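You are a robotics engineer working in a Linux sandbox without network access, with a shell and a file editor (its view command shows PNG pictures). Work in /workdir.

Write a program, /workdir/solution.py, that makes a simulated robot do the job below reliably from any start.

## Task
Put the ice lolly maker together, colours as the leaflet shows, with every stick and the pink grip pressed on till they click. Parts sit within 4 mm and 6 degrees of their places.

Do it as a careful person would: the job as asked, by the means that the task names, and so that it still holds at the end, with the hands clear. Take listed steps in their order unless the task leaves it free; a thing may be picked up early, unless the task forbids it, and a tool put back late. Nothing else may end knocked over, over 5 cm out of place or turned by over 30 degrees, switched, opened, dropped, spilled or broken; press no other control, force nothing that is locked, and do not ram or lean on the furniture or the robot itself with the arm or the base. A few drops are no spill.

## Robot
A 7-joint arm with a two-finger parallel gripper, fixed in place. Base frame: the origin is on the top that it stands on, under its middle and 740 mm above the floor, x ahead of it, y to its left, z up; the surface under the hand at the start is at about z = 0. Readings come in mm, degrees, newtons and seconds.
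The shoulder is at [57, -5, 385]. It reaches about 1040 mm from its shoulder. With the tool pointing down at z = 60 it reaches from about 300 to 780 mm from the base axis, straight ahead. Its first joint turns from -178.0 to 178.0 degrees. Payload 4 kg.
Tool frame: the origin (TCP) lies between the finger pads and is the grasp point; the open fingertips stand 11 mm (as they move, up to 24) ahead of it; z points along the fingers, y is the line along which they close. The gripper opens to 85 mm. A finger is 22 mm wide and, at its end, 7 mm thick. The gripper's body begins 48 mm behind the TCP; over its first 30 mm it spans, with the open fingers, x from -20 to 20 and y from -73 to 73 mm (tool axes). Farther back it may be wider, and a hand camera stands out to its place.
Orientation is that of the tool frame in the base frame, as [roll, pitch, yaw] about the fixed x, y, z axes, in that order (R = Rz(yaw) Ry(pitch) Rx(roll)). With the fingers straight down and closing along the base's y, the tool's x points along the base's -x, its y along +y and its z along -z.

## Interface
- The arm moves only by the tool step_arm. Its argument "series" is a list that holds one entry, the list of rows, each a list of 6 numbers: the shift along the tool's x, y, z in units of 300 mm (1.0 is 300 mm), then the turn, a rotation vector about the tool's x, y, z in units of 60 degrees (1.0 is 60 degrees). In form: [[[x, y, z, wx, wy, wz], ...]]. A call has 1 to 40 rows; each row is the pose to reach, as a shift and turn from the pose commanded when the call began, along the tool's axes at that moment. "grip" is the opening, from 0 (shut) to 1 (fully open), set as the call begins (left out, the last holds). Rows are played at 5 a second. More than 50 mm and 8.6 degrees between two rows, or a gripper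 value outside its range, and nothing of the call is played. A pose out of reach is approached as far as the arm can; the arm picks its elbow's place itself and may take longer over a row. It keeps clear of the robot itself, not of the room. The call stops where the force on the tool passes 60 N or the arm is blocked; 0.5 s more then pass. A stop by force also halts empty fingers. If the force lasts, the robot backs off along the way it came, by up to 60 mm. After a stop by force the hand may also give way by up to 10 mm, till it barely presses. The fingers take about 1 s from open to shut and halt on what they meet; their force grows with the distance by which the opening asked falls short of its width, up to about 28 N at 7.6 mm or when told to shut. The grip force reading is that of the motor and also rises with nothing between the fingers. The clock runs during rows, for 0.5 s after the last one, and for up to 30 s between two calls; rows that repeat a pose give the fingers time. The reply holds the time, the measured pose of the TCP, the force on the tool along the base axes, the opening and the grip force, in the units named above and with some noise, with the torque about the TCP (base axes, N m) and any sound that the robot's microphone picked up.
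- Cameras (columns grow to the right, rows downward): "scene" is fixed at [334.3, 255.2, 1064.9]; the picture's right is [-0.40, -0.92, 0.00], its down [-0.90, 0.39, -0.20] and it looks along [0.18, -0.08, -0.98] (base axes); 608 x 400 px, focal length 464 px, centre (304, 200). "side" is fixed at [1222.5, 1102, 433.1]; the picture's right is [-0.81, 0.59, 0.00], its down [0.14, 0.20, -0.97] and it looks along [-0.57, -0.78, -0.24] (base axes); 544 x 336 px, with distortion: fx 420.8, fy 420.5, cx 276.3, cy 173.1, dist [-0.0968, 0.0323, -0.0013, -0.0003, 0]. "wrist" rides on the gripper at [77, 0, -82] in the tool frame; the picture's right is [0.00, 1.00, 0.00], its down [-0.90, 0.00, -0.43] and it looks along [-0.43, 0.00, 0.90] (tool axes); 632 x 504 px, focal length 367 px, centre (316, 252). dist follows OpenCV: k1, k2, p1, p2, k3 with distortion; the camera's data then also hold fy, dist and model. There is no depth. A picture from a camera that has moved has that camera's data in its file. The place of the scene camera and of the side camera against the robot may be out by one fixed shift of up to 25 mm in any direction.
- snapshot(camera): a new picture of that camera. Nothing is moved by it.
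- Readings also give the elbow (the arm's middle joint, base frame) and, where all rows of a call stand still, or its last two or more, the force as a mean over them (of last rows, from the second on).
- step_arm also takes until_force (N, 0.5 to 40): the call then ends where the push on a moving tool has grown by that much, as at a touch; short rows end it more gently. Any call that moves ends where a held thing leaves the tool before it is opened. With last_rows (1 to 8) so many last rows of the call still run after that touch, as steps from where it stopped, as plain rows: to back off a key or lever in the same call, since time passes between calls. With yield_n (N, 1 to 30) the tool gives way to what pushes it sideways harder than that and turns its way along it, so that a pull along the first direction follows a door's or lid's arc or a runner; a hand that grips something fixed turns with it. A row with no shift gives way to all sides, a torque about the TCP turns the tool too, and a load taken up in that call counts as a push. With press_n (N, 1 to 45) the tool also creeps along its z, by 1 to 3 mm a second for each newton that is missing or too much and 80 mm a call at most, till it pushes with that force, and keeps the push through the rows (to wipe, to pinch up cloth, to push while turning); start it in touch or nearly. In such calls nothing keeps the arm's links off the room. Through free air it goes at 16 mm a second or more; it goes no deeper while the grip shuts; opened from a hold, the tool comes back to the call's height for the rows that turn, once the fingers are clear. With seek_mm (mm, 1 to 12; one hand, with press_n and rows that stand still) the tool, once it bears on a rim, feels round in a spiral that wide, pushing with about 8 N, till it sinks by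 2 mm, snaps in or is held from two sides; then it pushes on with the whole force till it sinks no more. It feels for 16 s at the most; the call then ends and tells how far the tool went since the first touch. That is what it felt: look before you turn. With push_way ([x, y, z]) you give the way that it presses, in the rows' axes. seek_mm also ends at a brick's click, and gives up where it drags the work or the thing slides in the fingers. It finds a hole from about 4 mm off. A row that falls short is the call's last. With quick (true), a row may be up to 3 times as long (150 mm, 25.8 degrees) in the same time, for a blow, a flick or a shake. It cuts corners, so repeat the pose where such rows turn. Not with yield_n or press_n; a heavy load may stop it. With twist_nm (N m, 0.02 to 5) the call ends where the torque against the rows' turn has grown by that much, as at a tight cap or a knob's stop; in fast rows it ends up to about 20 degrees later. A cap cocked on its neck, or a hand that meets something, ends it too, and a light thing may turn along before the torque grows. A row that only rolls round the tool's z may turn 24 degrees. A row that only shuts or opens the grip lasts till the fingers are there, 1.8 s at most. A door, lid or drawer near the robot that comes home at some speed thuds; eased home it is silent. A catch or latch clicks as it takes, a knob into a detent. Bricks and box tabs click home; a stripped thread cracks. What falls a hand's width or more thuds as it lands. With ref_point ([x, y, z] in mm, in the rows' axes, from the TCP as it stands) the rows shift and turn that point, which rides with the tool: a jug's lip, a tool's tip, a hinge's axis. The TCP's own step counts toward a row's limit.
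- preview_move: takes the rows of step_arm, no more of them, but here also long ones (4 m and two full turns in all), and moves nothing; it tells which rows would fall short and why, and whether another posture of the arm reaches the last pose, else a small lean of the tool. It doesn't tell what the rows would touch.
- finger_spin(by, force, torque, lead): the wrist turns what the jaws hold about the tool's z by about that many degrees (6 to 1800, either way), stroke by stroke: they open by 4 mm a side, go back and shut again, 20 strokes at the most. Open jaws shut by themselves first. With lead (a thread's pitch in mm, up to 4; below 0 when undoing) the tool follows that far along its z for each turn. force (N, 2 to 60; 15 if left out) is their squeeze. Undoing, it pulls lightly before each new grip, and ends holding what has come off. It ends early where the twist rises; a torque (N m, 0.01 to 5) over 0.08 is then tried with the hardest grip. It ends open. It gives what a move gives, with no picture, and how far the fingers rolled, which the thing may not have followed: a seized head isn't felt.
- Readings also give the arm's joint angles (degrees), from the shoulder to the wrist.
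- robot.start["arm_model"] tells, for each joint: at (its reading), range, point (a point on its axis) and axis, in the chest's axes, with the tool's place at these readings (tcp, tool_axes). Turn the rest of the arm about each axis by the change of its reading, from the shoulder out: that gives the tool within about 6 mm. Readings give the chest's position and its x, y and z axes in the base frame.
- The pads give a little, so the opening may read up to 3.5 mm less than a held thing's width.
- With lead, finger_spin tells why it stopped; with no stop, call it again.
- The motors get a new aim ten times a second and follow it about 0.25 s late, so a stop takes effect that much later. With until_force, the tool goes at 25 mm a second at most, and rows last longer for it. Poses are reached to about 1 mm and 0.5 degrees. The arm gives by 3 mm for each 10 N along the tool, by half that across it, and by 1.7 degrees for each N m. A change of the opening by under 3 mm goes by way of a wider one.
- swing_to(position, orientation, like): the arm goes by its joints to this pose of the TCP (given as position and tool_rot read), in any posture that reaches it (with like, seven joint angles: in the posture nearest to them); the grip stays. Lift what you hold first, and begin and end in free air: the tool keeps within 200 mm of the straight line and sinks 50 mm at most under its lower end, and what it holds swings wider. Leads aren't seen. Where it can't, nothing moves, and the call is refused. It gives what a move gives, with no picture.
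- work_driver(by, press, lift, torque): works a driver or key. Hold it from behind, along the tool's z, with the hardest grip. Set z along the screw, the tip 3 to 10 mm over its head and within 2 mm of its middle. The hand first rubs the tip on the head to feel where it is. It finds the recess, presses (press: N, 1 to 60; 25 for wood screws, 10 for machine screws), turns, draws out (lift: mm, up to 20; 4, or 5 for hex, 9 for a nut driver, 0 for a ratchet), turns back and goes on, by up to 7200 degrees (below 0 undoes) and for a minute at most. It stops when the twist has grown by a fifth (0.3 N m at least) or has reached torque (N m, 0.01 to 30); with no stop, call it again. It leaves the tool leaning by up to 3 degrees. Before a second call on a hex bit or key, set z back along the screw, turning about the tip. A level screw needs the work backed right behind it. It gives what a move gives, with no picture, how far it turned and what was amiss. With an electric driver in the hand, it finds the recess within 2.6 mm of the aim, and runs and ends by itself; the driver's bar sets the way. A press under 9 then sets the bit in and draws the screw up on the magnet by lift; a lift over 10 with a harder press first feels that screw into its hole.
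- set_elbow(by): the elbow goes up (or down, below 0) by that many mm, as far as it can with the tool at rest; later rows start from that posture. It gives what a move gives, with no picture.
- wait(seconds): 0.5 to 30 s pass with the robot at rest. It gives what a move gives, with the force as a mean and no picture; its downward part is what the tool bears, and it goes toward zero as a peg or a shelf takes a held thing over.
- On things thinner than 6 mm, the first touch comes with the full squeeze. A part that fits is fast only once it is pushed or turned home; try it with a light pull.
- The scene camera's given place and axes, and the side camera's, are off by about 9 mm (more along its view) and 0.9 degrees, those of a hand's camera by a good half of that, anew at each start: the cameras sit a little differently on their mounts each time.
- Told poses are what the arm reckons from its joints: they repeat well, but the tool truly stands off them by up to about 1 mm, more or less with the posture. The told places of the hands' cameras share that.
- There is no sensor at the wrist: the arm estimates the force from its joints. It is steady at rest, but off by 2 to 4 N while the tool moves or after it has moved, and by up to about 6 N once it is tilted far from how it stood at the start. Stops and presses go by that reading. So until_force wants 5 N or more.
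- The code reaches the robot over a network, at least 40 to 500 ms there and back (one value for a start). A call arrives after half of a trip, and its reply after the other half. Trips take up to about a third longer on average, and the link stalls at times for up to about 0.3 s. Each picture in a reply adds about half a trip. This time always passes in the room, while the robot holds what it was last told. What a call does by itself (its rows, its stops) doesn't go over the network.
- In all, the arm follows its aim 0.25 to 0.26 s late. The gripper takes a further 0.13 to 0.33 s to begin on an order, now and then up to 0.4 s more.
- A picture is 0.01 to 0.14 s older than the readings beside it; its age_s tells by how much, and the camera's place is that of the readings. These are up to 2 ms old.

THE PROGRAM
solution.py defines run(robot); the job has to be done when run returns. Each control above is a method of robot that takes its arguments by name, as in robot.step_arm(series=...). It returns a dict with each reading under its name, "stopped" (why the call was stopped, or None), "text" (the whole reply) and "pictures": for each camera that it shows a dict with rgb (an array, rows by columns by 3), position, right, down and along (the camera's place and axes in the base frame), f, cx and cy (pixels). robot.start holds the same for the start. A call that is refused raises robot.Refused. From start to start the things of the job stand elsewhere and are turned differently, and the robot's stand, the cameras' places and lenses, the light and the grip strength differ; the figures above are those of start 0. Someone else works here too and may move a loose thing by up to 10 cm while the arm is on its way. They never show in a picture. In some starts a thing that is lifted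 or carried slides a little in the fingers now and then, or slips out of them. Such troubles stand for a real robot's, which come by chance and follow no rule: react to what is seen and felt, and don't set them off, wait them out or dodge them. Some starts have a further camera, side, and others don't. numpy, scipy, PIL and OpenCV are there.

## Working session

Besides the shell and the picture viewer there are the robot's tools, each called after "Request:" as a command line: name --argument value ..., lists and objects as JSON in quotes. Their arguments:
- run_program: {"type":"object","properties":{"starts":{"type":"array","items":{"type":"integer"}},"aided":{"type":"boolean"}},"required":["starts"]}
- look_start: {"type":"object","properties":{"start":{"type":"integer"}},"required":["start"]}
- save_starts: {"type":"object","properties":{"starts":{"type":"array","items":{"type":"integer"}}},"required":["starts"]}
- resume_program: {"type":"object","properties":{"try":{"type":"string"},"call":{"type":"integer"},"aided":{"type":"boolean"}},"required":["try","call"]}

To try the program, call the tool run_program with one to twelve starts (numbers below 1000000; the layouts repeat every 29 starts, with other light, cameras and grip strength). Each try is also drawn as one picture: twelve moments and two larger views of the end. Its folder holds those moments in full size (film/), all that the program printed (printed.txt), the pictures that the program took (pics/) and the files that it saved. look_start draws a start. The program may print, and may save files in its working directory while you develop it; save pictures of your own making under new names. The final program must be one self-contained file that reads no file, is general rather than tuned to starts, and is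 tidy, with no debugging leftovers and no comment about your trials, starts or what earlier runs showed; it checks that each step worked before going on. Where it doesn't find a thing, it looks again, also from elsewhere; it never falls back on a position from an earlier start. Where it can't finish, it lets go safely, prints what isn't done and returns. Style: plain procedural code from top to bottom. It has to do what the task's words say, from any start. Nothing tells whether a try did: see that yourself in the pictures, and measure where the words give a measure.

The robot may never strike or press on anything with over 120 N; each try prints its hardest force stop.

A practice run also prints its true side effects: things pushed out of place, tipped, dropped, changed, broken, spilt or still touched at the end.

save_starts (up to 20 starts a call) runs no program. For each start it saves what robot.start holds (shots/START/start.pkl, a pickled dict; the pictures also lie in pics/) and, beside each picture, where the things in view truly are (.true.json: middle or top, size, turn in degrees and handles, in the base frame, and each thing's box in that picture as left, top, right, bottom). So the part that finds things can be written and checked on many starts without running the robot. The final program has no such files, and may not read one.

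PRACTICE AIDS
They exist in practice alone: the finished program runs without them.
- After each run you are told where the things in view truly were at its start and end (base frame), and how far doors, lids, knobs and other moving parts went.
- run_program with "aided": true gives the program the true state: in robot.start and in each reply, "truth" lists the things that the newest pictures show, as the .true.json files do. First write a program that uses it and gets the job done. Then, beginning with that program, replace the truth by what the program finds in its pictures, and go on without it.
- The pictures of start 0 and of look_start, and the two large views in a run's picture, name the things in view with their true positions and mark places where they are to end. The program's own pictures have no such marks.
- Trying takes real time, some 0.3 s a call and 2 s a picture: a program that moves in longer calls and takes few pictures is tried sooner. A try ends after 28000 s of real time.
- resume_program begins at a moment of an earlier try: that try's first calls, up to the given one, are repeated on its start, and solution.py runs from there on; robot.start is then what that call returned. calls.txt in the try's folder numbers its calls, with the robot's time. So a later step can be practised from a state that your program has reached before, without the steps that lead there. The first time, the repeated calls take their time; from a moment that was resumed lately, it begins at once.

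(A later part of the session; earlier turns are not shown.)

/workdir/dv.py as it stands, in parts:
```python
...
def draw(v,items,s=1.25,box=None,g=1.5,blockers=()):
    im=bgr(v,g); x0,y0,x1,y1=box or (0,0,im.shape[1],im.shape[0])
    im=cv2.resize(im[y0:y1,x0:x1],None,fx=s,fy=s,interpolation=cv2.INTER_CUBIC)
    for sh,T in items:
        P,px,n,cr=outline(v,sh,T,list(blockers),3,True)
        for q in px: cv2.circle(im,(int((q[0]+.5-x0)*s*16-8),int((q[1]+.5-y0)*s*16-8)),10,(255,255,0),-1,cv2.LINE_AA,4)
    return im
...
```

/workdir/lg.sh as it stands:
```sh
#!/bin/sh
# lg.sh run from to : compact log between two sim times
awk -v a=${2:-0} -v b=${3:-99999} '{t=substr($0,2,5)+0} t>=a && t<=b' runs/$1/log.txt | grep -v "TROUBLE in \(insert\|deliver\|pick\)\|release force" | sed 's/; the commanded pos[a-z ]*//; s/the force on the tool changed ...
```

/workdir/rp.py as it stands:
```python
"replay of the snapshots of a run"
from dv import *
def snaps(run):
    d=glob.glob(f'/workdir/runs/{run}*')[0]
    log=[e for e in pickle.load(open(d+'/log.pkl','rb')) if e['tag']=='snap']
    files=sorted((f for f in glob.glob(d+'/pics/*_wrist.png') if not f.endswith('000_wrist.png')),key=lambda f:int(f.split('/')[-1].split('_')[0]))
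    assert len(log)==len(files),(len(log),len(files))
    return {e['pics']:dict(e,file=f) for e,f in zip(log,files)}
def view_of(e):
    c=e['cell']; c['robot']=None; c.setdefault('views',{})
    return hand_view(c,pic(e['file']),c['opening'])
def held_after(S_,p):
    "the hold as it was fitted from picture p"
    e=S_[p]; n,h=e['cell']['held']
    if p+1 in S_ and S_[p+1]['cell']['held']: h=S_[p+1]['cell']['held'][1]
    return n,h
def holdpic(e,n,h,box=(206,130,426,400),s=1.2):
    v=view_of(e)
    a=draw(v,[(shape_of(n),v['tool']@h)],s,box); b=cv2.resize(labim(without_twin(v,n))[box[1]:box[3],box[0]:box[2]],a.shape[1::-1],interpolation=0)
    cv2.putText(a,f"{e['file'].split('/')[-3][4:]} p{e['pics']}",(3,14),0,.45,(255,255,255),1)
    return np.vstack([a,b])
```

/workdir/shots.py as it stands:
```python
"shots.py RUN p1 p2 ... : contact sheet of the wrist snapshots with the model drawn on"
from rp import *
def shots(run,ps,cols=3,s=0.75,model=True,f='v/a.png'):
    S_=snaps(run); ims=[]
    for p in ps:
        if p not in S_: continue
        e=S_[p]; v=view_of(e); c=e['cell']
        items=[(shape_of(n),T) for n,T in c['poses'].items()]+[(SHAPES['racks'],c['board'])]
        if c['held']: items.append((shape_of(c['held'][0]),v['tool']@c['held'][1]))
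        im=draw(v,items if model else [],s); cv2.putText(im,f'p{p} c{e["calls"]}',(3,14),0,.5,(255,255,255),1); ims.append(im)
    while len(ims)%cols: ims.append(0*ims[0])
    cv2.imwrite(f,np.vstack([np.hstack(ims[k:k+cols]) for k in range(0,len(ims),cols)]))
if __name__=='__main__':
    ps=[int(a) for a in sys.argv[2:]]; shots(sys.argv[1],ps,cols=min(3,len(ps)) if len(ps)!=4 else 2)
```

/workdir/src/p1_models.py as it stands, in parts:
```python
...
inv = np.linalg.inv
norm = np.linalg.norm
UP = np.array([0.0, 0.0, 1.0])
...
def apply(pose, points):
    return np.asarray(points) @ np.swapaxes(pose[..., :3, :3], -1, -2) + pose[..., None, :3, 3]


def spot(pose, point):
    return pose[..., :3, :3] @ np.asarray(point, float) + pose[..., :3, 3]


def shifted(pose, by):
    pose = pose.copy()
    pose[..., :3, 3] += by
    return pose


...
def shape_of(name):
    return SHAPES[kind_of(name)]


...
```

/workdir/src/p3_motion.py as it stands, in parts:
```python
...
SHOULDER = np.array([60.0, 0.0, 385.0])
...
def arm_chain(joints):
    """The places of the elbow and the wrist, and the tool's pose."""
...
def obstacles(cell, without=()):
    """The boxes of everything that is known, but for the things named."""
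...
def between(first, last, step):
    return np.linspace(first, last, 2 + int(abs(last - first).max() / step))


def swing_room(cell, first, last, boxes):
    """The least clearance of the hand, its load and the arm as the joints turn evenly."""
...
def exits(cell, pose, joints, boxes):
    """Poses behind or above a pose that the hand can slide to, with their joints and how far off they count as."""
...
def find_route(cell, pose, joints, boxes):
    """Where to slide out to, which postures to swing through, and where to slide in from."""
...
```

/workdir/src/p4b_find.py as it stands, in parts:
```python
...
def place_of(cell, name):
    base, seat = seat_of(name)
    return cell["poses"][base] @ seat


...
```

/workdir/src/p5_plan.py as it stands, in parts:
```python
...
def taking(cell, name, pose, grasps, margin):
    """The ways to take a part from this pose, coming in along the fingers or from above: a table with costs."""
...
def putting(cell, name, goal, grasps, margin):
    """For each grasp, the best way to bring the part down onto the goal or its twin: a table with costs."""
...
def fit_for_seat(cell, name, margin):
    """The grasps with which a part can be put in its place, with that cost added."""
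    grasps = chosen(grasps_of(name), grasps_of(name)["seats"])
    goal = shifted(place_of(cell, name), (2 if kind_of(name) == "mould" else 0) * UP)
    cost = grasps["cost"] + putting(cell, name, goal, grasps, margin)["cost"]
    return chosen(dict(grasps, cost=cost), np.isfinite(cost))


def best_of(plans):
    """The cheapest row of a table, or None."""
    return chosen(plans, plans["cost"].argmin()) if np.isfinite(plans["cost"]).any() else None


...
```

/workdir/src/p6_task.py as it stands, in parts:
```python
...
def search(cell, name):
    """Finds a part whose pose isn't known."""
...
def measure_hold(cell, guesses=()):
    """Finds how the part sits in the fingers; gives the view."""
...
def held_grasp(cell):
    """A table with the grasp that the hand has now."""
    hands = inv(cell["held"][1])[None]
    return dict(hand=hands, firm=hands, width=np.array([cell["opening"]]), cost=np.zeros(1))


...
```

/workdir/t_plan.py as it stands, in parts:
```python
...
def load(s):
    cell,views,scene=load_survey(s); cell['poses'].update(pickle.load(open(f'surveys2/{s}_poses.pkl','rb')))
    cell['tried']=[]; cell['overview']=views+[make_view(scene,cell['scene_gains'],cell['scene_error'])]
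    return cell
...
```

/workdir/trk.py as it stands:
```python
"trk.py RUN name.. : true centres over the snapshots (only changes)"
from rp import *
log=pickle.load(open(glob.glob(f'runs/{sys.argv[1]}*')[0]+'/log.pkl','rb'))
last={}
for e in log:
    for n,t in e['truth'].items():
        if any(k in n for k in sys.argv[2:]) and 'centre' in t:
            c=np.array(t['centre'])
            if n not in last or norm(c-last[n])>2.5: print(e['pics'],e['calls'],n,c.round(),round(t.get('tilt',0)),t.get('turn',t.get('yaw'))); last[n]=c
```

View /workdir/v/a.png

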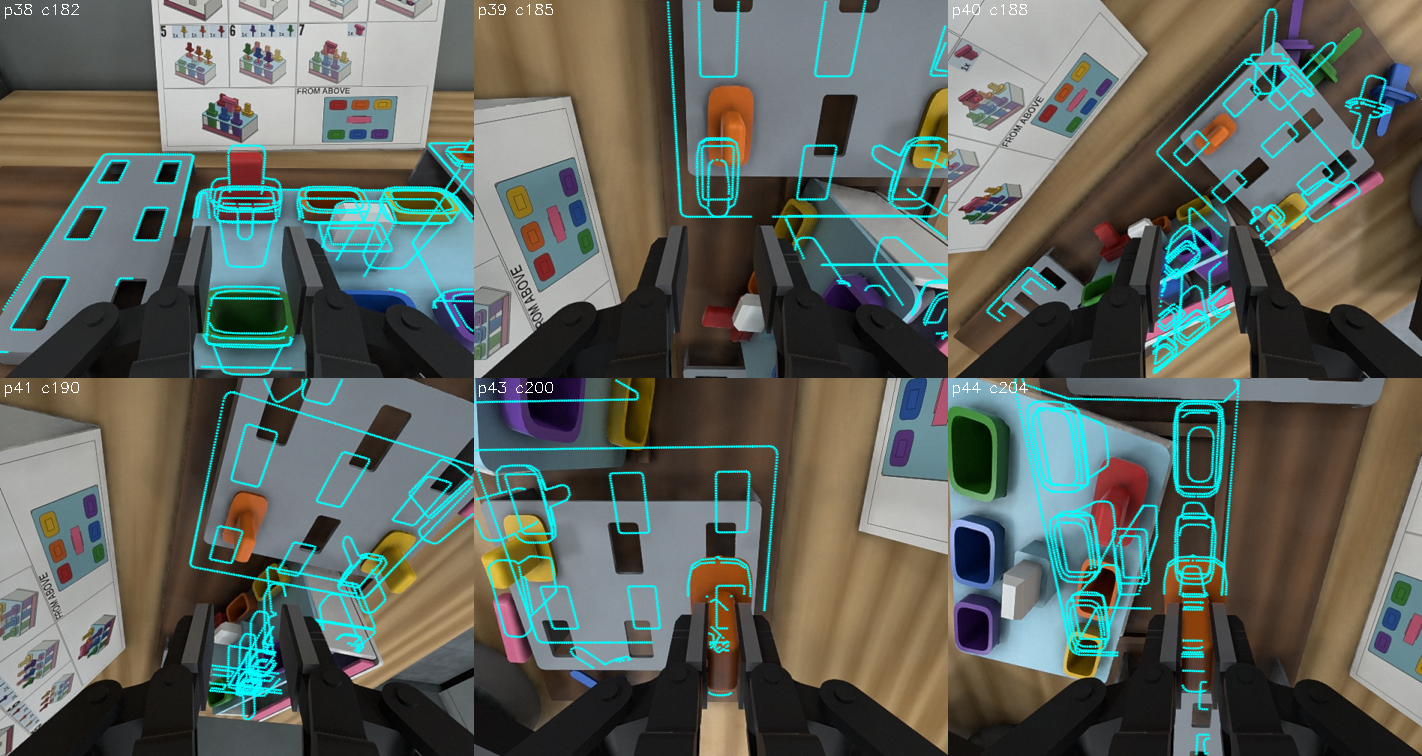

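```bash
cd /workdir; sed -n 180,187p runs/013_start31/calls.txt | cut -c1-260; ls runs/013_start31; export OMP_NUM_THREADS=1 OPENBLAS_NUM_THREADS=1; cat > a_tmp.py <<'E'
from rp import *
log=pickle.load(open('runs/013_start31/log.pkl','rb'))
e=[e for e in log if e['tag']=='pick orange stick'][0]; c=e['cell']; c['robot']=None
e2=snaps('013_start31')[39]
n='orange stick'
pl=best_of(taking(c,n,c['poses'][n],fit_for_seat(c,n,2),2))
pose=shifted(c['poses'][n]@pl['hand'],pl['way_in'])
c['opening']=pl['width']+pl['gap']
print(c['joints'],'\n',pl['joints'],'\n',e2['cell']['joints']); print(c['aim'][:3],pose[:3],sep='\n')
st,vias,end=find_route(c,pose,pl['joints'],obstacles(c))
print(st[2],vias,end[2]); print(swing_room(c,st[1],end[1],obstacles(c)))
el,wr,T=arm_chain(between(st[1],end[1],15))
for t in T: print(spot(inv(c['board']),t[:3,3]).round(),(inv(c['board'])@t)[:3,2].round(2))
E
python a_tmp.py
```

```text
180 367.6 s snapshot
181 371.6 s step_arm
182 382.9 s swing_to
183 382.9 s snapshot
184 384.6 s wait
185 387.0 s swing_to
186 387.2 s snapshot
187 391.4 s swing_to
calls.txt
film
film.png
log.pkl
log.txt
pics
printed.txt
solution.py
[  61.8   67.4   -2.6   91.4 -111.   -81.9   19.6] 
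 [  -9.12   30.88    0.    112.43   -0.27   36.68 -126.02] 
 [  -9.7   30.9   -0.4  112.3   -0.2   36.9 -125.8]
[[  0.21  -0.7    0.68 496.39]
 [ -0.21  -0.72  -0.67 243.31]
 [  0.95  -0.    -0.3  162.19]]
[[ -0.71  -0.7    0.   458.8 ]
 [ -0.7    0.71   0.   -63.15]
 [ -0.     0.    -1.   184.6 ]]
0 [] 0
30.425549
[ -67. -111.  162.] [-0.01  0.95 -0.3 ]
[-124.  -66.  154.] [-0.15  0.9  -0.41]
[-168.  -28.  154.] [-0.29  0.82 -0.5 ]
[-197.    3.  158.] [-0.4   0.72 -0.57]
[-206.   27.  162.] [-0.48  0.6  -0.64]
[-194.   47.  166.] [-0.51  0.49 -0.71]
[-160.   61.  167.] [-0.51  0.37 -0.78]
[-104.   72.  167.] [-0.45  0.26 -0.86]
[-28.  80. 167.] [-0.34  0.16 -0.93]
[ 67.  83. 171.] [-0.19  0.08 -0.98]
[175.  80. 184.] [-0. -0. -1.]
```

```bash
cd /workdir; export OMP_NUM_THREADS=1 OPENBLAS_NUM_THREADS=1; cat > a_tmp.py <<'E'
from rp import *
rows=[]
for d in sorted(glob.glob('runs/013_*')):
    log=pickle.load(open(d+'/log.pkl','rb')); calls=[l.split() for l in open(d+'/calls.txt')]
    calls={int(c[0])+2:(float(c[1]),c[3]) for c in calls if c[0].isdigit()}
    for a,b in zip(log,log[1:]):
        if b['tag']!='snap': continue
        ks=[calls[k][1] for k in range(a['calls']+1,b['calls']+1)]
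        if (a['tag']=='snap' and ks==['swing_to','snapshot']) or (a['tag']!='snap' and ks==['step_arm','swing_to','snapshot']):
            k=b['calls']-1; dur=calls[k][0]-calls[k-1][0]
            q0,q1=a['cell']['joints'],b['cell']['joints']; T=arm_chain(between(q0,q1,2))[2]; P=T[:,:3,3]
            u=P[-1]-P[0]; s=np.clip((P-P[0])@u/(u@u+1e-9),0,1); dev=norm(P-P[0]-s[:,None]*u,axis=1).max(); sink=min(P[0,2],P[-1,2])-P[:,2].min()
            rows.append((abs(q1-q0).max(),dur,dev,sink,norm(np.diff(P,axis=0),axis=1).sum(),a['tag']!='snap',int(d[-2:]),k))
rows=np.array(rows); np.save('v/sw.npy',rows); print(len(rows))
r=rows[rows[:,5]==1]; r=r[np.argsort(r[:,0])]
print(r[::2][:,[0,1,2,3,4,6,7]].round(1))
E
python a_tmp.py; head -3 runs/013_start31/calls.txt
```

```text
1 4.3 s swing_to
2 4.4 s snapshot
3 12.2 s swing_toTraceback (most recent call last):
  File "/workdir/a_tmp.py", line 10, in <module>
    k=b['calls']-1; dur=calls[k][0]-calls[k-1][0]
                                    ~~~~~^^^^^
KeyError: 2
```

```bash
cd /workdir; export OMP_NUM_THREADS=1 OPENBLAS_NUM_THREADS=1; cat > a_tmp.py <<'E'
from rp import *
rows=[]
for d in sorted(glob.glob('runs/013_*')):
    log=pickle.load(open(d+'/log.pkl','rb')); calls=[l.split() for l in open(d+'/calls.txt')]
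    sn=[i for i,c in enumerate(calls) if c[3]=='snapshot']
    for a,b in zip(log,log[1:]):
        if b['tag']!='snap' or b['pics']>len(sn): continue
        i=sn[b['pics']-1]; n=b['calls']-a['calls']; ks=[c[3] for c in calls[i-n+1:i+1]]
        if (a['tag']=='snap' and ks==['swing_to','snapshot']) or (a['tag']!='snap' and ks==['step_arm','swing_to','snapshot']):
            dur=float(calls[i-1][1])-float(calls[i-2][1])
            q0,q1=a['cell']['joints'],b['cell']['joints']; T=arm_chain(between(q0,q1,2))[2]; P=T[:,:3,3]
            u=P[-1]-P[0]; s=np.clip((P-P[0])@u/(u@u+1e-9),0,1); dev=norm(P-P[0]-s[:,None]*u,axis=1).max(); sink=min(P[0,2],P[-1,2])-P[:,2].min()
            rows.append((abs(q1-q0).max(),dur,dev,sink,norm(np.diff(P,axis=0),axis=1).sum(),a['tag']!='snap',int(d[-2:]),i,*abs(q1-q0)))
rows=np.array(rows); np.save('v/sw.npy',rows); print(len(rows))
im=np.full((500,1000,3),255,np.uint8)
for r in rows:
    col=(0,0,255) if r[2]>170 or r[3]>40 else (255,0,0) if r[5] else (0,160,0)
    cv2.circle(im,(int(r[0]*3),int(490-r[1]*25)),3,col,-1)
cv2.imwrite('v/a.png',im)
r=rows[(rows[:,2]>150)|(rows[:,3]>30)]; print(r[:,[0,1,2,3,4,6,7]].round(1))
E
python a_tmp.py
```

```text
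546
[[ 153.3    8.7  242.2   15.1  658.6   31.    12. ]
 [  70.5    4.1  157.5    0.   780.7   31.    15. ]
 [ 145.4   11.3  202.7    8.8  600.1   31.   182. ]
 [ 136.4    7.9  273.1    0.   605.4   31.   281. ]
 [ 110.     7.8  215.3    1.6  515.9   31.   301. ]
 [ 130.4   11.2  296.2   15.1  667.8   37.     5. ]
 [ 135.1   10.5  247.2    0.   555.8   37.    11. ]
 [ 139.9   12.5  282.1   20.5  619.2   37.   266. ]
 [ 175.5   10.2  400.2   29.7  893.5   37.   390. ]
 [ 130.7    9.1  280.3    0.   602.5   38.     5. ]
 [ 134.1    7.6  172.5    0.   789.7   38.    15. ]
 [  92.1    7.3  155.3    0.2  332.2   38.   163. ]
 [ 158.7   12.5  345.     0.   756.1   39.    11. ]
 [  76.4    4.5  184.3    0.   848.    39.   304. ]
 [  83.6    5.2  262.1   48.3 1042.    39.   344. ]
 [ 129.5    9.   276.7    0.   593.4   41.     5. ]
 [ 165.5    9.9  287.8   16.3  785.    41.    11. ]
 [  81.2    5.8   48.8   35.   193.3   43.   465. ]
 [  91.3    5.8  215.1    0.   978.2   43.   511. ]
 [ 156.     9.1  194.9    0.   824.9   44.    14. ]
 [ 142.3    8.3  212.4    8.1  597.1   46.     8. ]
 [ 134.2    6.8  190.     0.   846.2   46.    15. ]
 [ 140.7    8.1  168.5    7.1  710.    46.   312. ]
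 [ 166.2    9.3  160.5    1.3  527.    46.   528. ]
 [ 130.1    6.9  397.2    0.  1297.1   46.   530. ]
 [ 146.7    8.9  486.3    0.  1547.9   46.   532. ]
 [  74.8    4.7   69.5   31.3  211.9   48.   424. ]
 [ 123.2    8.5  290.8    0.   671.4   48.   466. ]
 [  76.7    4.7   69.9   30.8  212.8   48.   499. ]
 [  76.     4.8   69.8   31.3  211.4   48.   521. ]
 [  86.1    4.9  225.6    0.  1011.8   48.   549. ]
 [  75.8    4.7   69.6   30.6  211.5   48.   600. ]
 [ 136.     8.5  547.5   20.7 1736.6   48.   618. ]
 [  87.5    4.8  159.2    0.   766.4   49.    14. ]
 [  99.     6.9   83.8   34.2  255.8   49.   436. ]
 [  74.5    5.    63.9   33.2  207.2   49.   446. ]
 [  78.9    5.3  247.     0.  1042.2   49.   458. ]
 [  75.8    5.4   57.4   35.3  219.3   49.   467. ]
 [  95.     8.4  168.8   28.   425.7   49.   525. ]
 [  85.7    8.1  153.5   22.   451.    49.   527. ]
 [ 140.3    9.2  372.4   29.5 1235.2   49.   529. ]
 [ 146.2    9.3  233.7    6.1  660.3   52.    12. ]
 [ 120.3    7.2  192.1    0.   829.2   52.    19. ]
 [ 130.7    7.8  213.2   46.6  528.4   52.   100. ]
 [  90.7    8.1  168.1    0.   356.7   52.   422. ]
 [  90.6    8.4  166.5    0.   353.5   52.   424. ]
 [  93.9    6.7  323.1   25.2 1145.5   52.   488. ]
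 [ 119.9   13.6  551.9   22.9 1655.5   52.   490. ]
 [ 172.3    9.8  168.6    0.   779.6   53.    14. ]]
```

View /workdir/v/a.png

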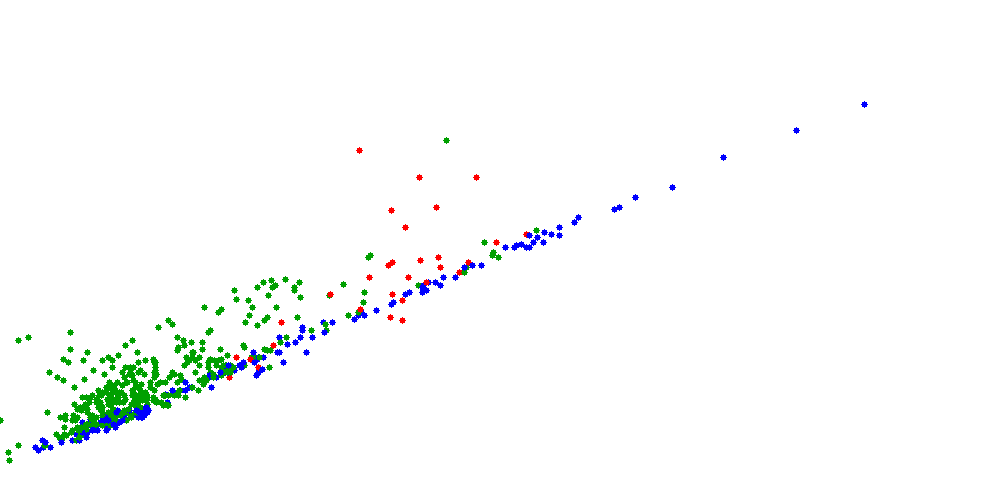

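```bash
cd /workdir; export OMP_NUM_THREADS=1 OPENBLAS_NUM_THREADS=1; for s in 37 44 46; do echo == $s; python trk.py 013_start$s board stand | head -6; done; ./lg.sh 013_start44 0 9999 | grep -n -B8 -m1 "66 N" ; ./lg.sh 013_start46 0 9999 | grep -B8 -A6 "SEATED pink"
```

```text
== 37
1 2 white lolly stand [410. -78.  82.] 0 -45.0
1 2 walnut drying board [449. -39.  40.] 0 -45.0
57 271 white lolly stand [461.  -3.  82.] 0 -36.0
57 271 walnut drying board [494.  41.  40.] 0 -36.0
61 286 white lolly stand [452.   6.  82.] 0 -36.0
61 286 walnut drying board [485.  50.  40.] 0 -37.0
== 44
1 2 white lolly stand [453. 120.  82.] 0 -135.0
1 2 walnut drying board [491.  81.  40.] 0 -135.0
68 328 white lolly stand [501. 228.  82.] 0 -135.0
68 328 walnut drying board [540. 189.  40.] 0 -135.0
71 338 white lolly stand [503. 227.  84.] 2 -135.0
74 346 white lolly stand [388. 257.  82.] 0 -130.0
== 46
1 2 white lolly stand [ 235. -145.   82.] 0 -90.0
1 2 walnut drying board [ 290. -145.   40.] 0 -90.0
122 530 white lolly stand [ 320. -136.   89.] 91 -81.0
127 543 white lolly stand [ 341. -171.   87.] 96 -96.0
111-[ 776 c305 p64] ! step_arm None ['heard: snap'] [-0.7,0.5,12.6]
112-[ 781 c309 p65] rest green stick tilt 1 [1.7,0.7] 1 err [-0.7,0.5,1.1] dtilt 0.5
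113-[ 781 c309 p65] SEATED green stick
114-[ 781 c309 p65] PICK blue stick tilt 103 w12.4 lean 72 skew 12 world 32 gap 18 cost 9.3 slide 48 STAGE
115-[ 798 c311 p65] ! swing_to None ['heard: pop'] [-2,0.9,1]
116-[ 799 c313 p66] follow blue stick True [0.1,1] 3 [170,9] err [-0.5,0.8,1] dtilt 0.0
117-[ 816 c320 p67] hold blue stick op 12.5 merit 0.79 [0.1,1.4,1.2,9.7,-1.4,1.8] [14,0] err [-0.4,0.8,0.3] dtilt -1.1
118-[ 816 c320 p67] set_down 2.9 tilt 102 [-158,-305,17]
119:[ 825 c322 p67] ! swing_to the force on the tool passed its limit at 66 N (the readings are from after the stop); the [] [-1.1,1.7,4.6]
[ 756 c388 p76] SEATED purple stick
[ 756 c388 p76] PICK pink grip tilt 0 w22.0 lean 16 skew 0 world 16 gap 18 cost 1.1 slide 0 
[ 764 c392 p77] follow pink grip True [0.4,0.2] 3 [219,0] err [-1,-0.1,0.1] dtilt 0.2
[ 776 c399 p78] hold pink grip op 22.1 merit 0.95 [0.3,-0,0.5,0.3,-0.1,0] [98,7] err [-1.1,0.4,-0.8] dtilt 0.1
[ 776 c399 p78] insert 0.1
[ 782 c403 p79] hold pink grip op 22.1 merit 0.96 [-0.1,0,0.1,-0,-0,0.1] [104,1] err [-0.9,-0,0] dtilt 0.2
[ 789 c406 p79] ! step_arm None ['heard: snap'] [2.3,-0.9,8.7]
[ 792 c410 p80] rest pink grip tilt 0 [0.4,0.4] 1 err [-0.4,-0.1,0.1] dtilt 0.3
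[ 792 c410 p80] SEATED pink grip
[ 804 c416 p83] NOT SHOWN red mould
[ 804 c416 p83] NOT SHOWN orange mould
[ 804 c416 p83] NOT SHOWN yellow mould
[ 804 c416 p83] SEARCH red mould
[ 806 c422 p83] TROUBLE in travel the arm finds no way: it found no way there; nothing moved
[ 808 c427 p83] TROUBLE in travel the arm finds no way: it found no way there; nothing moved
```

```bash
cd /workdir; export OMP_NUM_THREADS=1 OPENBLAS_NUM_THREADS=1; ./lg.sh 013_start53 0 9999 | grep -B10 -A2 "SEATED yellow stick"; python trk.py 013_start53 "yellow lolly stick"; ./lg.sh 013_start39 0 9999 | grep -B8 -A4 -m1 "PRESS green"
```

```text
[ 536 c221 p48] rest orange stick tilt 1 [2.5,1.4] 1 err [0.7,0.7,0.8] dtilt -0.2
[ 536 c221 p48] SEATED orange stick
[ 536 c221 p48] PICK yellow stick tilt 0 w12.0 lean 0 skew 0 world 0 gap 18 cost 0.0 slide 0 
[ 550 c224 p49] follow yellow stick True [0.3,1.3] 4 [135,11] err [-0.1,1.1,-0.1] dtilt 1.1
[ 564 c231 p50] hold yellow stick op 12.1 merit 0.80 [0.8,0.4,0.3,0.5,-0.2,1.2] [64,8] err [0.5,0.9,0.5] dtilt -0.3
[ 564 c231 p50] insert 0.0
[ 569 c235 p51] hold yellow stick op 12.1 merit 0.77 [-0.2,0.2,0.3,0,-0,-0.6] [41,0] err [0.2,-0,-0.3] dtilt -0.8
[ 569 c235 p51] follow pale deck True [0.6,0.2] 4 [216,81] err [-1,1.6,-0.9] dtilt 0.3
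[ 580 c238 p51] ! step_arm None ['heard: snap'] [-1.5,-0.2,11.5]
[ 585 c242 p52] rest yellow stick tilt 0 [2.8,0.5] 1 err [-0.6,0.5,2.3] dtilt 0.3
[ 585 c242 p52] SEATED yellow stick
[ 585 c242 p52] PICK green stick tilt 102 w12.4 lean 96 skew 12 world 15 gap 18 cost 8.4 slide 0 STAGE
[ 598 c246 p53] follow green stick True [1.2,1] 3 [271,2] err [-0.7,1,0.8] dtilt -0.2
1 2 yellow lolly stick [361.  35.  74.] 0 -135.0
50 231 yellow lolly stick [360.  35. 149.] 1 -135.0
51 235 yellow lolly stick [473.  80. 168.] 1 -134.0
52 242 yellow lolly stick [474.  79. 101.] 0 -134.0
78 370 yellow lolly stick [401.  72.  68.] 160 -47.0
[ 535 c255 p52] follow green stick True [0.2,0.3] 3 [190,33] err [-1.1,-0.2,0.1] dtilt 0.3
[ 547 c262 p53] hold green stick op 12.0 merit 0.77 [0.3,-0.9,1,2.5,-0,2.3] [148,20] err [0.4,-0.2,-1] dtilt 0.1
[ 547 c262 p53] insert 0.3
[ 564 c267 p54] hold green stick op 12.0 merit 0.75 [-0.8,0,0.8,1,-2.1,0.9] [102,51] err [-4.4,0.5,0.6] dtilt 2.2
[ 564 c267 p54] follow pale deck True [0,0] 4 [16,16] err [-0.6,-1.1,-0.1] dtilt 0.2
[ 579 c270 p54] ! step_arm stopped in row 12: FORCE; the commanded po [] [-1.4,0.9,4.2]
[ 581 c271 p54] ! step_arm stopped in row 7: FORCE[] [-1.9,2.2,3.3]
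[ 585 c275 p55] rest green stick tilt 8 [4.2,8.1] 1 err [-0.8,-0.1,0.5] dtilt -0.4
[ 585 c275 p55] PRESS green stick [1.8,3.8,8.1]
[ 600 c280 p55] ! step_arm stopped in row 5: FORCE[] [-1.6,-2.7,3.7]
[ 601 c281 p55] TROUBLE in press_home the green stick doesn't click
[ 603 c282 p55] SEARCH green stick
[ 621 c290 p59] examine green stick False 
```

```bash
cd /workdir; grep -h -o "heard: [a-z ,]*" runs/013_*/log.txt | sort | uniq -c; grep "pop" runs/013_*/log.txt | cut -c1-140; ./lg.sh 013_start53 0 9999 | grep -B5 -A3 pop; grep -c "found no way" runs/013_*/log.txt
```

```text
      5 heard: pop
     60 heard: snap
      1 heard: thud
runs/013_start43/log.txt:[  943 c424 p84]    ! swing_to None ['heard: pop']  [0.7, 0.7, -0.6]
runs/013_start44/log.txt:[  798 c311 p65]    ! swing_to None ['heard: pop']  [-2.0, 0.9, 1.0]
runs/013_start44/log.txt:[  989 c390 p81]    ! swing_to None ['heard: pop']  [4.7, 11.8, 8.5]
runs/013_start46/log.txt:[ 1040 c528 p121]    ! swing_to None ['heard: pop']  [1.4, -1.2, -3.6]
runs/013_start53/log.txt:[  890 c368 p77]    ! swing_to None ['heard: pop']  [1.4, 1.0, -0.9]
[ 860 c358 p76] follow pale deck True [0.2,0.2] 4 [174,28] err [0.2,0.5,-0.4] dtilt 0.2
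[ 871 c361 p76] ! step_arm None ['heard: snap'] [3.5,-2.9,9.8]
[ 875 c365 p77] rest purple stick tilt 1 [1.8,1] 1 err [-0.1,0.8,-0.2] dtilt 0.6
[ 875 c365 p77] SEATED purple stick
[ 875 c365 p77] PICK pink grip tilt 0 w22.0 lean 8 skew 0 world 8 gap 18 cost 0.8 slide 0 
[ 890 c368 p77] ! swing_to None ['heard: pop'] [1.4,1,-0.9]
[ 892 c370 p78] follow pink grip True [1.2,1.1] 3 [173,0] err [-0.5,1.5,-0.7] dtilt 1.0
[ 905 c377 p79] hold pink grip op 22.0 merit 0.91 [1.4,0.4,-1,0.2,0.8,-0.1] [78,6] err [-0.4,1.1,0] dtilt 0.1
[ 905 c377 p79] insert 0.0
runs/013_start31/log.txt:0
runs/013_start37/log.txt:0
runs/013_start38/log.txt:0
runs/013_start39/log.txt:0
runs/013_start41/log.txt:0
runs/013_start43/log.txt:0
runs/013_start44/log.txt:0
runs/013_start46/log.txt:5
runs/013_start48/log.txt:2
runs/013_start49/log.txt:1
runs/013_start52/log.txt:1
runs/013_start53/log.txt:0
```

```bash
cd /workdir; export OMP_NUM_THREADS=1 OPENBLAS_NUM_THREADS=1; cat > a_tmp.py <<'E'
from rp import *
for run,p in (('013_start53',77),('013_start43',84),('013_start44',65),('013_start46',121),('013_start37',56)):
    log=pickle.load(open(f'runs/{run}/log.pkl','rb'))
    a=[e for e in log if e['pics']==p][-1]; b=[e for e in log if e['pics']>p][0]; c=a['cell']; c['opening']=b['cell']['opening']
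    q1=b['cell']['joints']; st,vias,end=find_route(c,b['cell']['tool'],q1,obstacles(c))
    stops=[st[1]]+vias+[end[1]]
    for q0,q1 in zip(stops,stops[1:]):
        P=arm_chain(between(q0,q1,2))[2][:,:3,3]
        u=P[-1]-P[0]; s=np.clip((P-P[0])@u/(u@u+1e-9),0,1); dev=norm(P-P[0]-s[:,None]*u,axis=1).max(); sink=min(P[0,2],P[-1,2])-P[:,2].min()
        print(run,a['tag'],b['calls']-a['calls'],st[2],len(vias),end[2],'dev',round(dev),'sink',round(sink),'room',round(float(swing_room(c,q0,q1,obstacles(c)))),q0.round(),q1.round())
E
python a_tmp.py
```

```text
013_start53 pick pink grip 5 121 0 40 dev 314 sink 9 room 30 [  80.   48.    0.  111. -128.  -85.   17.] [-41.  34.   0. 113.  -4.  40. -15.]
013_start43 pick pink grip 5 122 0 82 dev 365 sink 37 room 29 [ 130.   57.    0.   91. -134.  -95.   25.] [ 15.  29.   0. 122.  -6.  53.  -7.]
013_start44 pick blue stick 4 0 0 40 dev 210 sink 12 room 37 [ 26.  31.  -1. 101.   1.  48.  18.] [  -2.   38.    0.  126. -160.  -48.   28.]
013_start46 snap 3 0 0 40 dev 346 sink 66 room 26 [-110.   36.    1.  135.  146.  -48.   -7.] [   2.   49.   27.   91.   -6.   82. -154.]
013_start37 pick orange stick 3 0 0 0 dev 282 sink 20 room 30 [-66.  77.   5.  82. 113. -91. -17.] [-23.  41.   1.  90.  -0.  49. -22.]
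```

```bash
cd /workdir; ./lg.sh 013_start38 0 9999 | grep -A60 "SEATED red stick" | cut -c1-140 | head -42; grep "follow pale deck False" runs/013_*/log.txt | cut -c1-130
```

```text
[ 544 c254 p55] SEATED red stick
[ 544 c254 p55] PICK orange stick tilt 102 w12.4 lean 128 skew 0 world 27 gap 18 cost 5.9 slide 0 STAGE
[ 558 c258 p56] follow orange stick True [0.9,5.1] 4 [168,5] err [0.2,1.4,0.7] dtilt 0.0
[ 571 c264 p56] TROUBLE in measure_hold the orange stick has slipped out of the fingers
[ 572 c265 p56] SEARCH orange stick
[ 573 c266 p56] ! swing_to the held thing left the tool[] [-4.5,-2,-1.5]
[ 573 c266 p56] TROUBLE in travel the arm stopped on its way: the held thing left the tool
[ 581 c270 p58] examine orange stick True err [0.3,0.7,0.9] dtilt -0.7
[ 581 c270 p58] found orange stick tilt 107 err [0.3,0.7,0.9] dtilt -0.7
[ 581 c270 p58] PICK orange stick tilt 107 w12.4 lean 112 skew 0 world 5 gap 18 cost 6.5 slide 0 STAGE
[ 590 c273 p59] follow orange stick True [0,0.1] 3 [209,13] err [0.3,0.7,0.9] dtilt -0.7
[ 601 c280 p60] hold orange stick op 12.0 merit 0.69 [-1.7,0.1,2.9,0.2,-1.3,0.9] [33,0] err [-2.1,0.4,-1.7] dtilt -1.7
[ 601 c280 p60] set_down 3.1 tilt 102 [562,223,17]
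[ 612 c283 p61] hold orange stick op 12.0 merit 0.77 [-0.7,0,0.5,-0.5,0.2,-0] [31,0] err [-2.4,-0.3,-2] dtilt -1.1
[ 614 c285 p61] ! step_arm stopped in row 2: the held thing left the tool[] [-1.1,-0.6,-1.4]
[ 614 c285 p61] TROUBLE in set_down the orange stick has slipped out of the fingers
[ 616 c286 p61] SEARCH orange stick
[ 621 c290 p63] examine orange stick True err [0.4,0.5,0.4] dtilt 0.3
[ 621 c290 p63] found orange stick tilt 102 err [0.4,0.5,0.4] dtilt 0.3
[ 621 c290 p63] PICK orange stick tilt 102 w24.3 lean 40 skew 0 world 62 gap 18 cost 3.3 slide 0 
[ 624 c291 p63] TROUBLE in travel no clear way for the arm
[ 626 c292 p63] PICK orange stick tilt 102 w24.3 lean 56 skew 0 world 46 gap 18 cost 4.1 slide 0 
[ 633 c295 p64] follow orange stick True [0.2,0.1] 3 [179,6] err [0.6,0.4,0.5] dtilt 0.4
[ 645 c302 p65] hold orange stick op 23.9 merit 0.79 [1,0.3,-1.5,1,-0.2,1.2] [51,0] err [-0.3,-1.3,0.2] dtilt 0.5
[ 645 c302 p65] insert 1.4
[ 645 c302 p65] TROUBLE in travel no clear way for the arm
[ 648 c303 p65] insert 1.4
[ 648 c303 p65] TROUBLE in travel no clear way for the arm
[ 652 c304 p65] insert 1.4
[ 652 c304 p65] TROUBLE in travel no clear way for the arm
[ 655 c305 p65] insert 1.4
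[ 655 c305 p65] TROUBLE in travel no clear way for the arm
[ 659 c306 p65] insert 1.4
[ 659 c306 p65] TROUBLE in travel no clear way for the arm
[ 662 c307 p65] insert 1.4
[ 662 c307 p65] TROUBLE in travel no clear way for the arm
[ 665 c308 p65] insert 1.4
[ 665 c308 p65] TROUBLE in travel no clear way for the arm
[ 669 c309 p65] insert 1.4
[ 669 c309 p65] TROUBLE in travel no clear way for the arm
[ 672 c310 p65] insert 1.4
[ 672 c310 p65] TROUBLE in travel no clear way for the arm
runs/013_start31/log.txt:[  418 c204 p44]   follow pale deck False [0.0, 0.0] 4 [3.0, 310.0] err [57.2, -36.0, -8.6] dtilt 0.1
runs/013_start31/log.txt:[  684 c326 p71]   follow pale deck False [0.0, 0.0] 4 [2.0, 301.0] err [37.2, -2.0, -8.6] dtilt 0.1
runs/013_start31/log.txt:[  694 c334 p72]   follow pale deck False [0.0, 0.0] 4 [5.0, 313.0] err [37.2, -2.0, -8.6] dtilt 0.1
runs/013_start31/log.txt:[  818 c396 p87]   follow pale deck False [0.0, 0.0] 4 [5.0, 255.0] err [38.2, -2.0, -8.6] dtilt 0.1
runs/013_start37/log.txt:[  615 c290 p62]   follow pale deck False [0.0, 0.0] 4 [2.0, 318.0] err [-43.7, -84.0, -0.0] dtilt 0.1
runs/013_start37/log.txt:[  625 c298 p63]   follow pale deck False [0.0, 0.0] 4 [0.0, 320.0] err [-43.7, -84.0, -0.0] dtilt 0.1
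runs/013_start44/log.txt:[ 1069 c423 p88]   follow pale deck False [0.0, 0.0] 4 [0.0, 246.0] err [105.5, 17.4, 0.2] dtilt 0.2
runs/013_start44/log.txt:[ 1082 c431 p89]   follow pale deck False [0.0, 0.0] 4 [0.0, 245.0] err [105.5, 16.4, 0.2] dtilt 0.2
```

```bash
cd /workdir; cat > stats.py <<'E'
"stats.py RUNPREFIX: error statistics from the logs"
import re,glob,sys,numpy as np
out={}
for f in sorted(glob.glob(f'runs/{sys.argv[1]}*/log.txt')):
    for l in open(f):
        m=re.search(r'p(\d+)\]\s+(hold|follow|rest|examine) (\w+ (\w+)) (.*)err \[(.*)\] dtilt (\S+)',l)
        if not m or 'False' in l: continue
        e=np.array([float(x) for x in m[6].split(',')]); out.setdefault((m[2],m[4]),[]).append((np.linalg.norm(e),abs(float(m[7])),f.split('/')[1][4:]+':p'+m[1]))
for k,v in sorted(out.items()):
    a=np.array([x[:2] for x in v]); w=sorted(v,reverse=True)[:int(sys.argv[2]) if len(sys.argv)>2 else 4]
    print(k,len(v),'med',np.median(a,0).round(1),'p90',np.percentile(a,90,axis=0).round(1),' '.join(f'{x[2][5:]}={x[0]:.0f}/{x[1]:.0f}' for x in w if x[0]>2.8))
E
python stats.py 013 14
```

```text
('examine', 'mould') 9 med [1.4 1.1] p90 [10.8 13.3] 38:p25=13/20 48:p131=10/9 48:p129=10/12
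('examine', 'stick') 60 med [1.3 0.4] p90 [321.1  87.6] 37:p84=323/66 37:p87=323/75 37:p68=323/7 37:p75=323/59 37:p80=322/69 37:p94=322/65 37:p71=321/88 37:p100=320/88 37:p90=319/45 37:p97=316/81 37:p83=316/80 31:p76=225/60 31:p65=96/147 31:p62=92/171
('follow', 'deck') 140 med [1.  0.2] p90 [1.6 0.3] 44:p111=89/46 44:p110=88/45 44:p99=88/64 44:p100=87/64
('follow', 'grip') 7 med [1.  0.4] p90 [1.6 0.8] 
('follow', 'mould') 80 med [0.9 0.3] p90 [1.3 0.6] 38:p26=4/5
('follow', 'stick') 106 med [1.  0.3] p90 [1.8 1.2] 37:p85=324/67 37:p88=323/76 37:p72=321/88 37:p101=320/88 37:p98=316/80 31:p63=91/172 31:p48=91/171 31:p57=85/25 31:p60=81/10
('hold', 'deck') 25 med [1.  0.2] p90 [1.6 0.3] 
('hold', 'grip') 15 med [1.  0.4] p90 [1.5 0.8] 
('hold', 'mould') 157 med [1.2 0.4] p90 [2.1 0.8] 37:p17=3/1 46:p25=3/1
('hold', 'stick') 210 med [1.1 0.4] p90 [2.7 1.4] 43:p69=14/1 43:p68=14/0 44:p68=13/32 31:p81=11/3 49:p42=8/0 31:p82=7/3 49:p41=7/0 53:p36=7/22 53:p37=6/23 39:p48=5/0 39:p54=4/2 39:p49=4/3 49:p40=4/0 44:p55=4/2
('rest', 'deck') 12 med [0.9 0.1] p90 [1.5 0.1] 
('rest', 'grip') 7 med [0.6 0.4] p90 [0.9 0.7] 
('rest', 'mould') 73 med [1.  0.5] p90 [1.6 0.9] 
('rest', 'stick') 92 med [1.3 0.3] p90 [2.8 0.9] 31:p89=202/75 31:p74=89/108 44:p71=60/0 37:p65=41/102 31:p45=24/0 53:p38=13/8 43:p65=4/0 41:p60=3/3 46:p59=3/0
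```

```bash
cd /workdir; export OMP_NUM_THREADS=1 OPENBLAS_NUM_THREADS=1; cat > a_tmp.py <<'E'
from rp import *
S_=snaps('013_start38'); c=S_[65]['cell']; c['robot']=None; n='orange stick'
c['stages']=None
plan=best_of(putting(c,n,shifted(place_of(c,n),UP),held_grasp(c),0.5))
pose=shifted(plan['goal']@inv(c['held'][1]),66*UP); boxes=obstacles(c)
print(c['joints'],plan['joints'])
for P,J in ((c['aim'],c['joints']),(pose,plan['joints'])):
    print([(round(w[2]),round(float(swing_room(c,w[1],w[1],boxes)))) for w in exits(c,P,J,boxes)][:14])
def raised(q,by): return q-np.sign(q[1])*by*np.eye(7)[1]
for by in (25,50):
    st=[c['joints'],raised(c['joints'],by),raised(plan['joints'],by),plan['joints']]
    print([round(float(swing_room(c,a,b,boxes))) for a,b in zip(st,st[1:])])
    for a,b in zip(st,st[1:]): print(apply(inv(c['board']),arm_chain(between(a,b,40))[2][:,:3,3]).round().tolist())
print(spot(inv(c['board']),SHOULDER))
E
python a_tmp.py
```

```text
[-82.8  64.   -0.5  80.9 -42.8  68.1 -32.9] [  -5.94   67.87    0.     54.05  147.51 -104.49  -33.41]
[(0, 40), (40, 40), (80, 40), (120, 40), (160, 40), (41, 40), (81, 40), (121, 40), (161, 40), (42, 40), (82, 40), (122, 40), (162, 40), (70, 40)]
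[(0, 10), (40, 37), (41, 36), (81, 40), (121, 40), (42, 40), (82, 40), (70, 30), (70, 21), (110, 26), (150, 40), (70, 6), (110, 31), (150, 40)]
[40, -243, 10]
[[532.0, 233.0, 98.0], [580.0, 295.0, 316.0]]
[[580.0, 295.0, 316.0], [667.0, 420.0, 309.0], [511.0, 606.0, 488.0], [121.0, 556.0, 599.0], [-111.0, 259.0, 518.0], [-22.0, 32.0, 413.0]]
[[-22.0, 32.0, 413.0], [-1.0, 6.0, 203.0]]
[40, -138, 10]
[[532.0, 233.0, 98.0], [580.0, 295.0, 316.0], [567.0, 279.0, 547.0]]
[[567.0, 279.0, 547.0], [654.0, 387.0, 618.0], [496.0, 483.0, 841.0], [145.0, 389.0, 933.0], [-63.0, 150.0, 791.0], [14.0, -13.0, 618.0]]
[[14.0, -13.0, 618.0], [-22.0, 32.0, 413.0], [-1.0, 6.0, 203.0]]
[ 412.99 -247.08  384.58]
```

```bash
cd /workdir; export OMP_NUM_THREADS=1 OPENBLAS_NUM_THREADS=1; for x in 39:48 39:49 39:53 39:54 49:40 49:41 49:42 43:68 43:69 53:36 53:37 44:55; do grep "p${x#*:}\]   hold" runs/013_start${x%:*}/log.txt | sed "s/^/$x /; s/  */ /g; s/, /,/g" | cut -c1-150; done; cat > hp.py <<'E'
"hp.py RUN s:p ... : in-hand pictures with the hold as fitted by the present code"
from rp import *
ims=[]
for a in sys.argv[2:]:
    s,p=a.split(':'); S_=snaps(f'{sys.argv[1]}_start{s}'); e=S_[int(p)]; c=e['cell']; v=view_of(e)
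    S.snapshot=lambda cell: v
    S.measure_hold(c); n,h=c['held']
    im=draw(v,[(shape_of(n),v['tool']@h)],1.05,(206,110,426,400)); im0=draw(v,[],1.05,(206,110,426,400))
    cv2.putText(im0,a,(3,14),0,.5,(255,255,255),1); ims.append(np.vstack([im0,im]))
cv2.imwrite('v/a.png',np.hstack(ims))
E
python hp.py 013 39:48 39:53 39:54 49:41 43:68 53:36
```

```text
39:48 [ 493 c235 p48] hold green stick op 12.5 merit 0.70 [-1.5,1.0,3.9,26.5,0.4,-6.8] [43.0,0.0] err [-1.9,-4.1,-2.0] dtilt -0.2
39:49 [ 508 c241 p49] hold green stick op 12.0 merit 0.79 [-0.3,0.3,0.2,-0.2,0.1,-2.1] [45.0,0.0] err [-3.7,2.2,-0.6] dtilt -3.3
39:53 [ 547 c262 p53] hold green stick op 12.0 merit 0.77 [0.3,-0.9,1.0,2.5,-0.0,2.3] [148.0,20.0] err [0.4,-0.2,-1.0] dtilt 0.1
39:54 [ 564 c267 p54] hold green stick op 12.0 merit 0.75 [-0.8,0.0,0.8,1.0,-2.1,0.9] [102.0,51.0] err [-4.4,0.5,0.6] dtilt 2.2
49:40 [ 416 c193 p40] hold orange stick op 24.1 merit 0.90 [1.2,-0.3,-2.6,-0.3,1.7,-0.0] [68.0,0.0] err [2.2,3.1,0.8] dtilt -0.1
49:41 [ 434 c199 p41] hold orange stick op 24.1 merit 0.89 [1.8,-0.3,-2.5,0.3,0.3,0.1] [43.0,0.0] err [0.3,-1.3,6.9] dtilt -0.3
49:42 [ 438 c203 p42] hold orange stick op 24.1 merit 0.89 [0.6,0.1,-0.9,0.6,0.1,0.4] [44.0,2.0] err [0.3,-1.2,7.5] dtilt -0.4
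43:68 [ 746 c336 p68] hold blue stick op 12.0 merit 0.74 [-6.3,-0.3,10.8,-0.5,1.7,0.6] [9.0,26.0] err [-8.7,3.9,-9.9] dtilt 0.3
43:69 [ 752 c338 p69] hold blue stick op 12.0 merit 0.77 [-0.1,-0.2,0.3,0.4,-0.0,0.4] [9.0,26.0] err [-8.7,4.9,-10.0] dtilt 0.8
53:36 [ 397 c164 p36] hold red stick op 3.3 merit 0.60 [2.7,-1.4,7.0,0.3,-39.2,-2.7] [0.0,2.0] err [2.3,6.1,1.7] dtilt -21.8
53:37 [ 411 c166 p37] hold red stick op 3.3 merit 0.28 [0.0,-0.0,-0.0,0.0,0.0,-0.0] [0.0,13.0] err [-2.7,1.9,5.2] dtilt -22.6
44:55 [ 656 c257 p55] hold yellow stick op 12.0 merit 0.85 [-0.7,0.2,0.9,0.3,-0.2,-0.4] [36.0,1.0] err [2.9,-1.8,-1.8] dtilt -1.6
```

View /workdir/v/a.png

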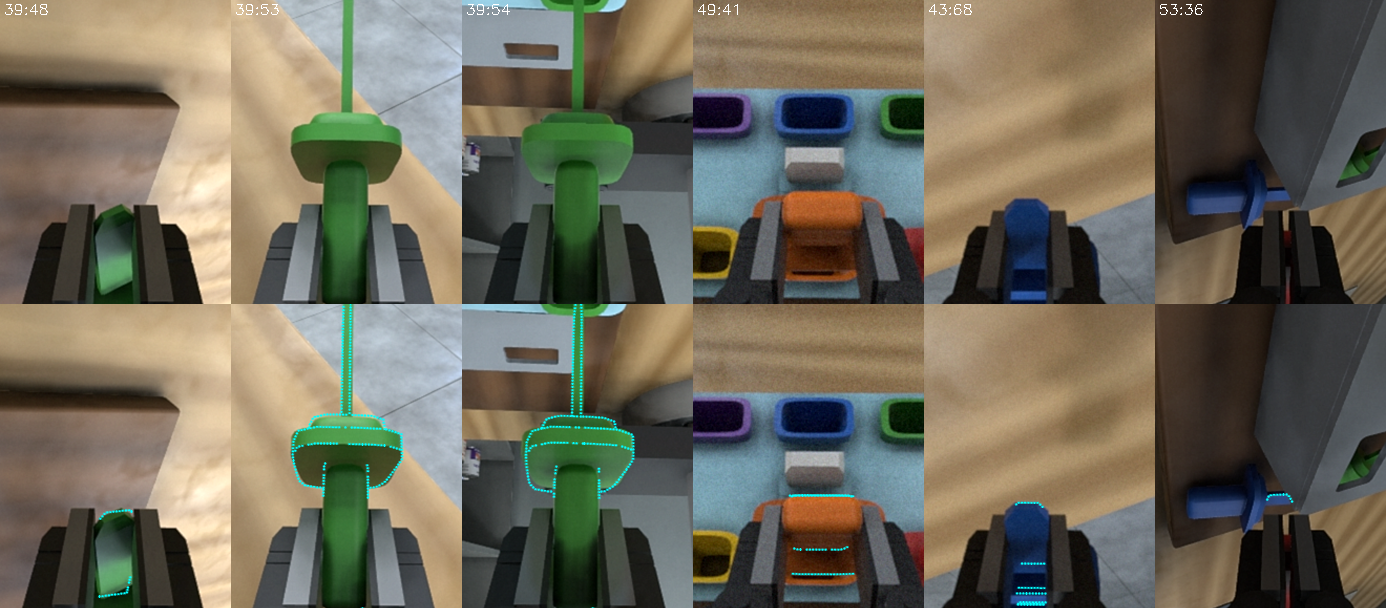

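```bash
cd /workdir; cat t_hold.py; python - <<'E'
import pickle
log=pickle.load(open('/workdir/runs/013_start39/log.pkl','rb'))
e=[e for e in log if e['pics']==54][0]; print(e['truth']['green lolly stick']); print(e['cell'].keys())
E
```

```text
from rp import *
from t_rec import CZ,tname
import time
def cases(runs):
    for run in runs:
        d=glob.glob(f'runs/{run}*')[0]
        log=pickle.load(open(d+'/log.pkl','rb')); S_=snaps(run)
        for p,e in S_.items():
            if e['cell']['held']: yield run,p,e,S_
def one(e,prev=None):
    c=dict(e['cell']); n,h=c['held']; c['views']={}
    if prev is not None: c['held']=n,prev; h=prev
    v=view_of(e); S.snapshot=lambda cell:v
    t=time.time(); measure_hold(c)
    T=e['truth'].get(tname(n)); P=v['tool']@c['held'][1]
    err=spot(P,(0,0,CZ[kind_of(n)]))-T['centre'] if T else np.zeros(3); dt=tilt(P)-T.get('tilt',0) if T else 0
    ch=twist(frame((0,0,-14))@c['held'][1]@inv(h)@frame((0,0,14)))
    return c,err,dt,ch,time.time()-t
if __name__=='__main__':
    errs=[]; last=None
    for run,p,e,S_ in cases(sys.argv[1:]):
        prev=last[2] if last and last[:2]==(run,p-1) else None
        c,err,dt,ch,t=one(e,prev); last=run,p,c['held'][1]
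        errs.append((norm(err),abs(dt),t,c['hold_merit']))
        if norm(err)>2.8 or abs(dt)>2.5 or c['hold_merit']<0.62 or norm(ch[:3])>3 or norm(ch[3:])>4: print(run,p,c['held'][0],f"op {c['opening']:.0f} merit {c['hold_merit']:.2f} err",err.round(1),f'dt {dt:.1f} ch',ch.round().astype(int))
    print(len(errs),np.mean(errs,0),np.percentile(errs,95,axis=0))
{'name': 'green lolly stick', 'centre': [379.0, 192.0, 168.0], 'size': [52.0, 29.0, 97.0], 'yaw': -177.0, 'tilt': 0, 'foot_top_z': [120.0, 217.0]}
dict_keys(['poses', 'last_seen', 'tried', 'seated', 'held', 'clicked', 'lowest_look', 'gains', 'mount_error', 'tool', 'aim', 'joints', 'opening', 'force', 'mount', 'board', 'scene_gains', 'leaflet', 'scene_error', 'presses', 'stages', 'refusals', 'hold_known'])
```

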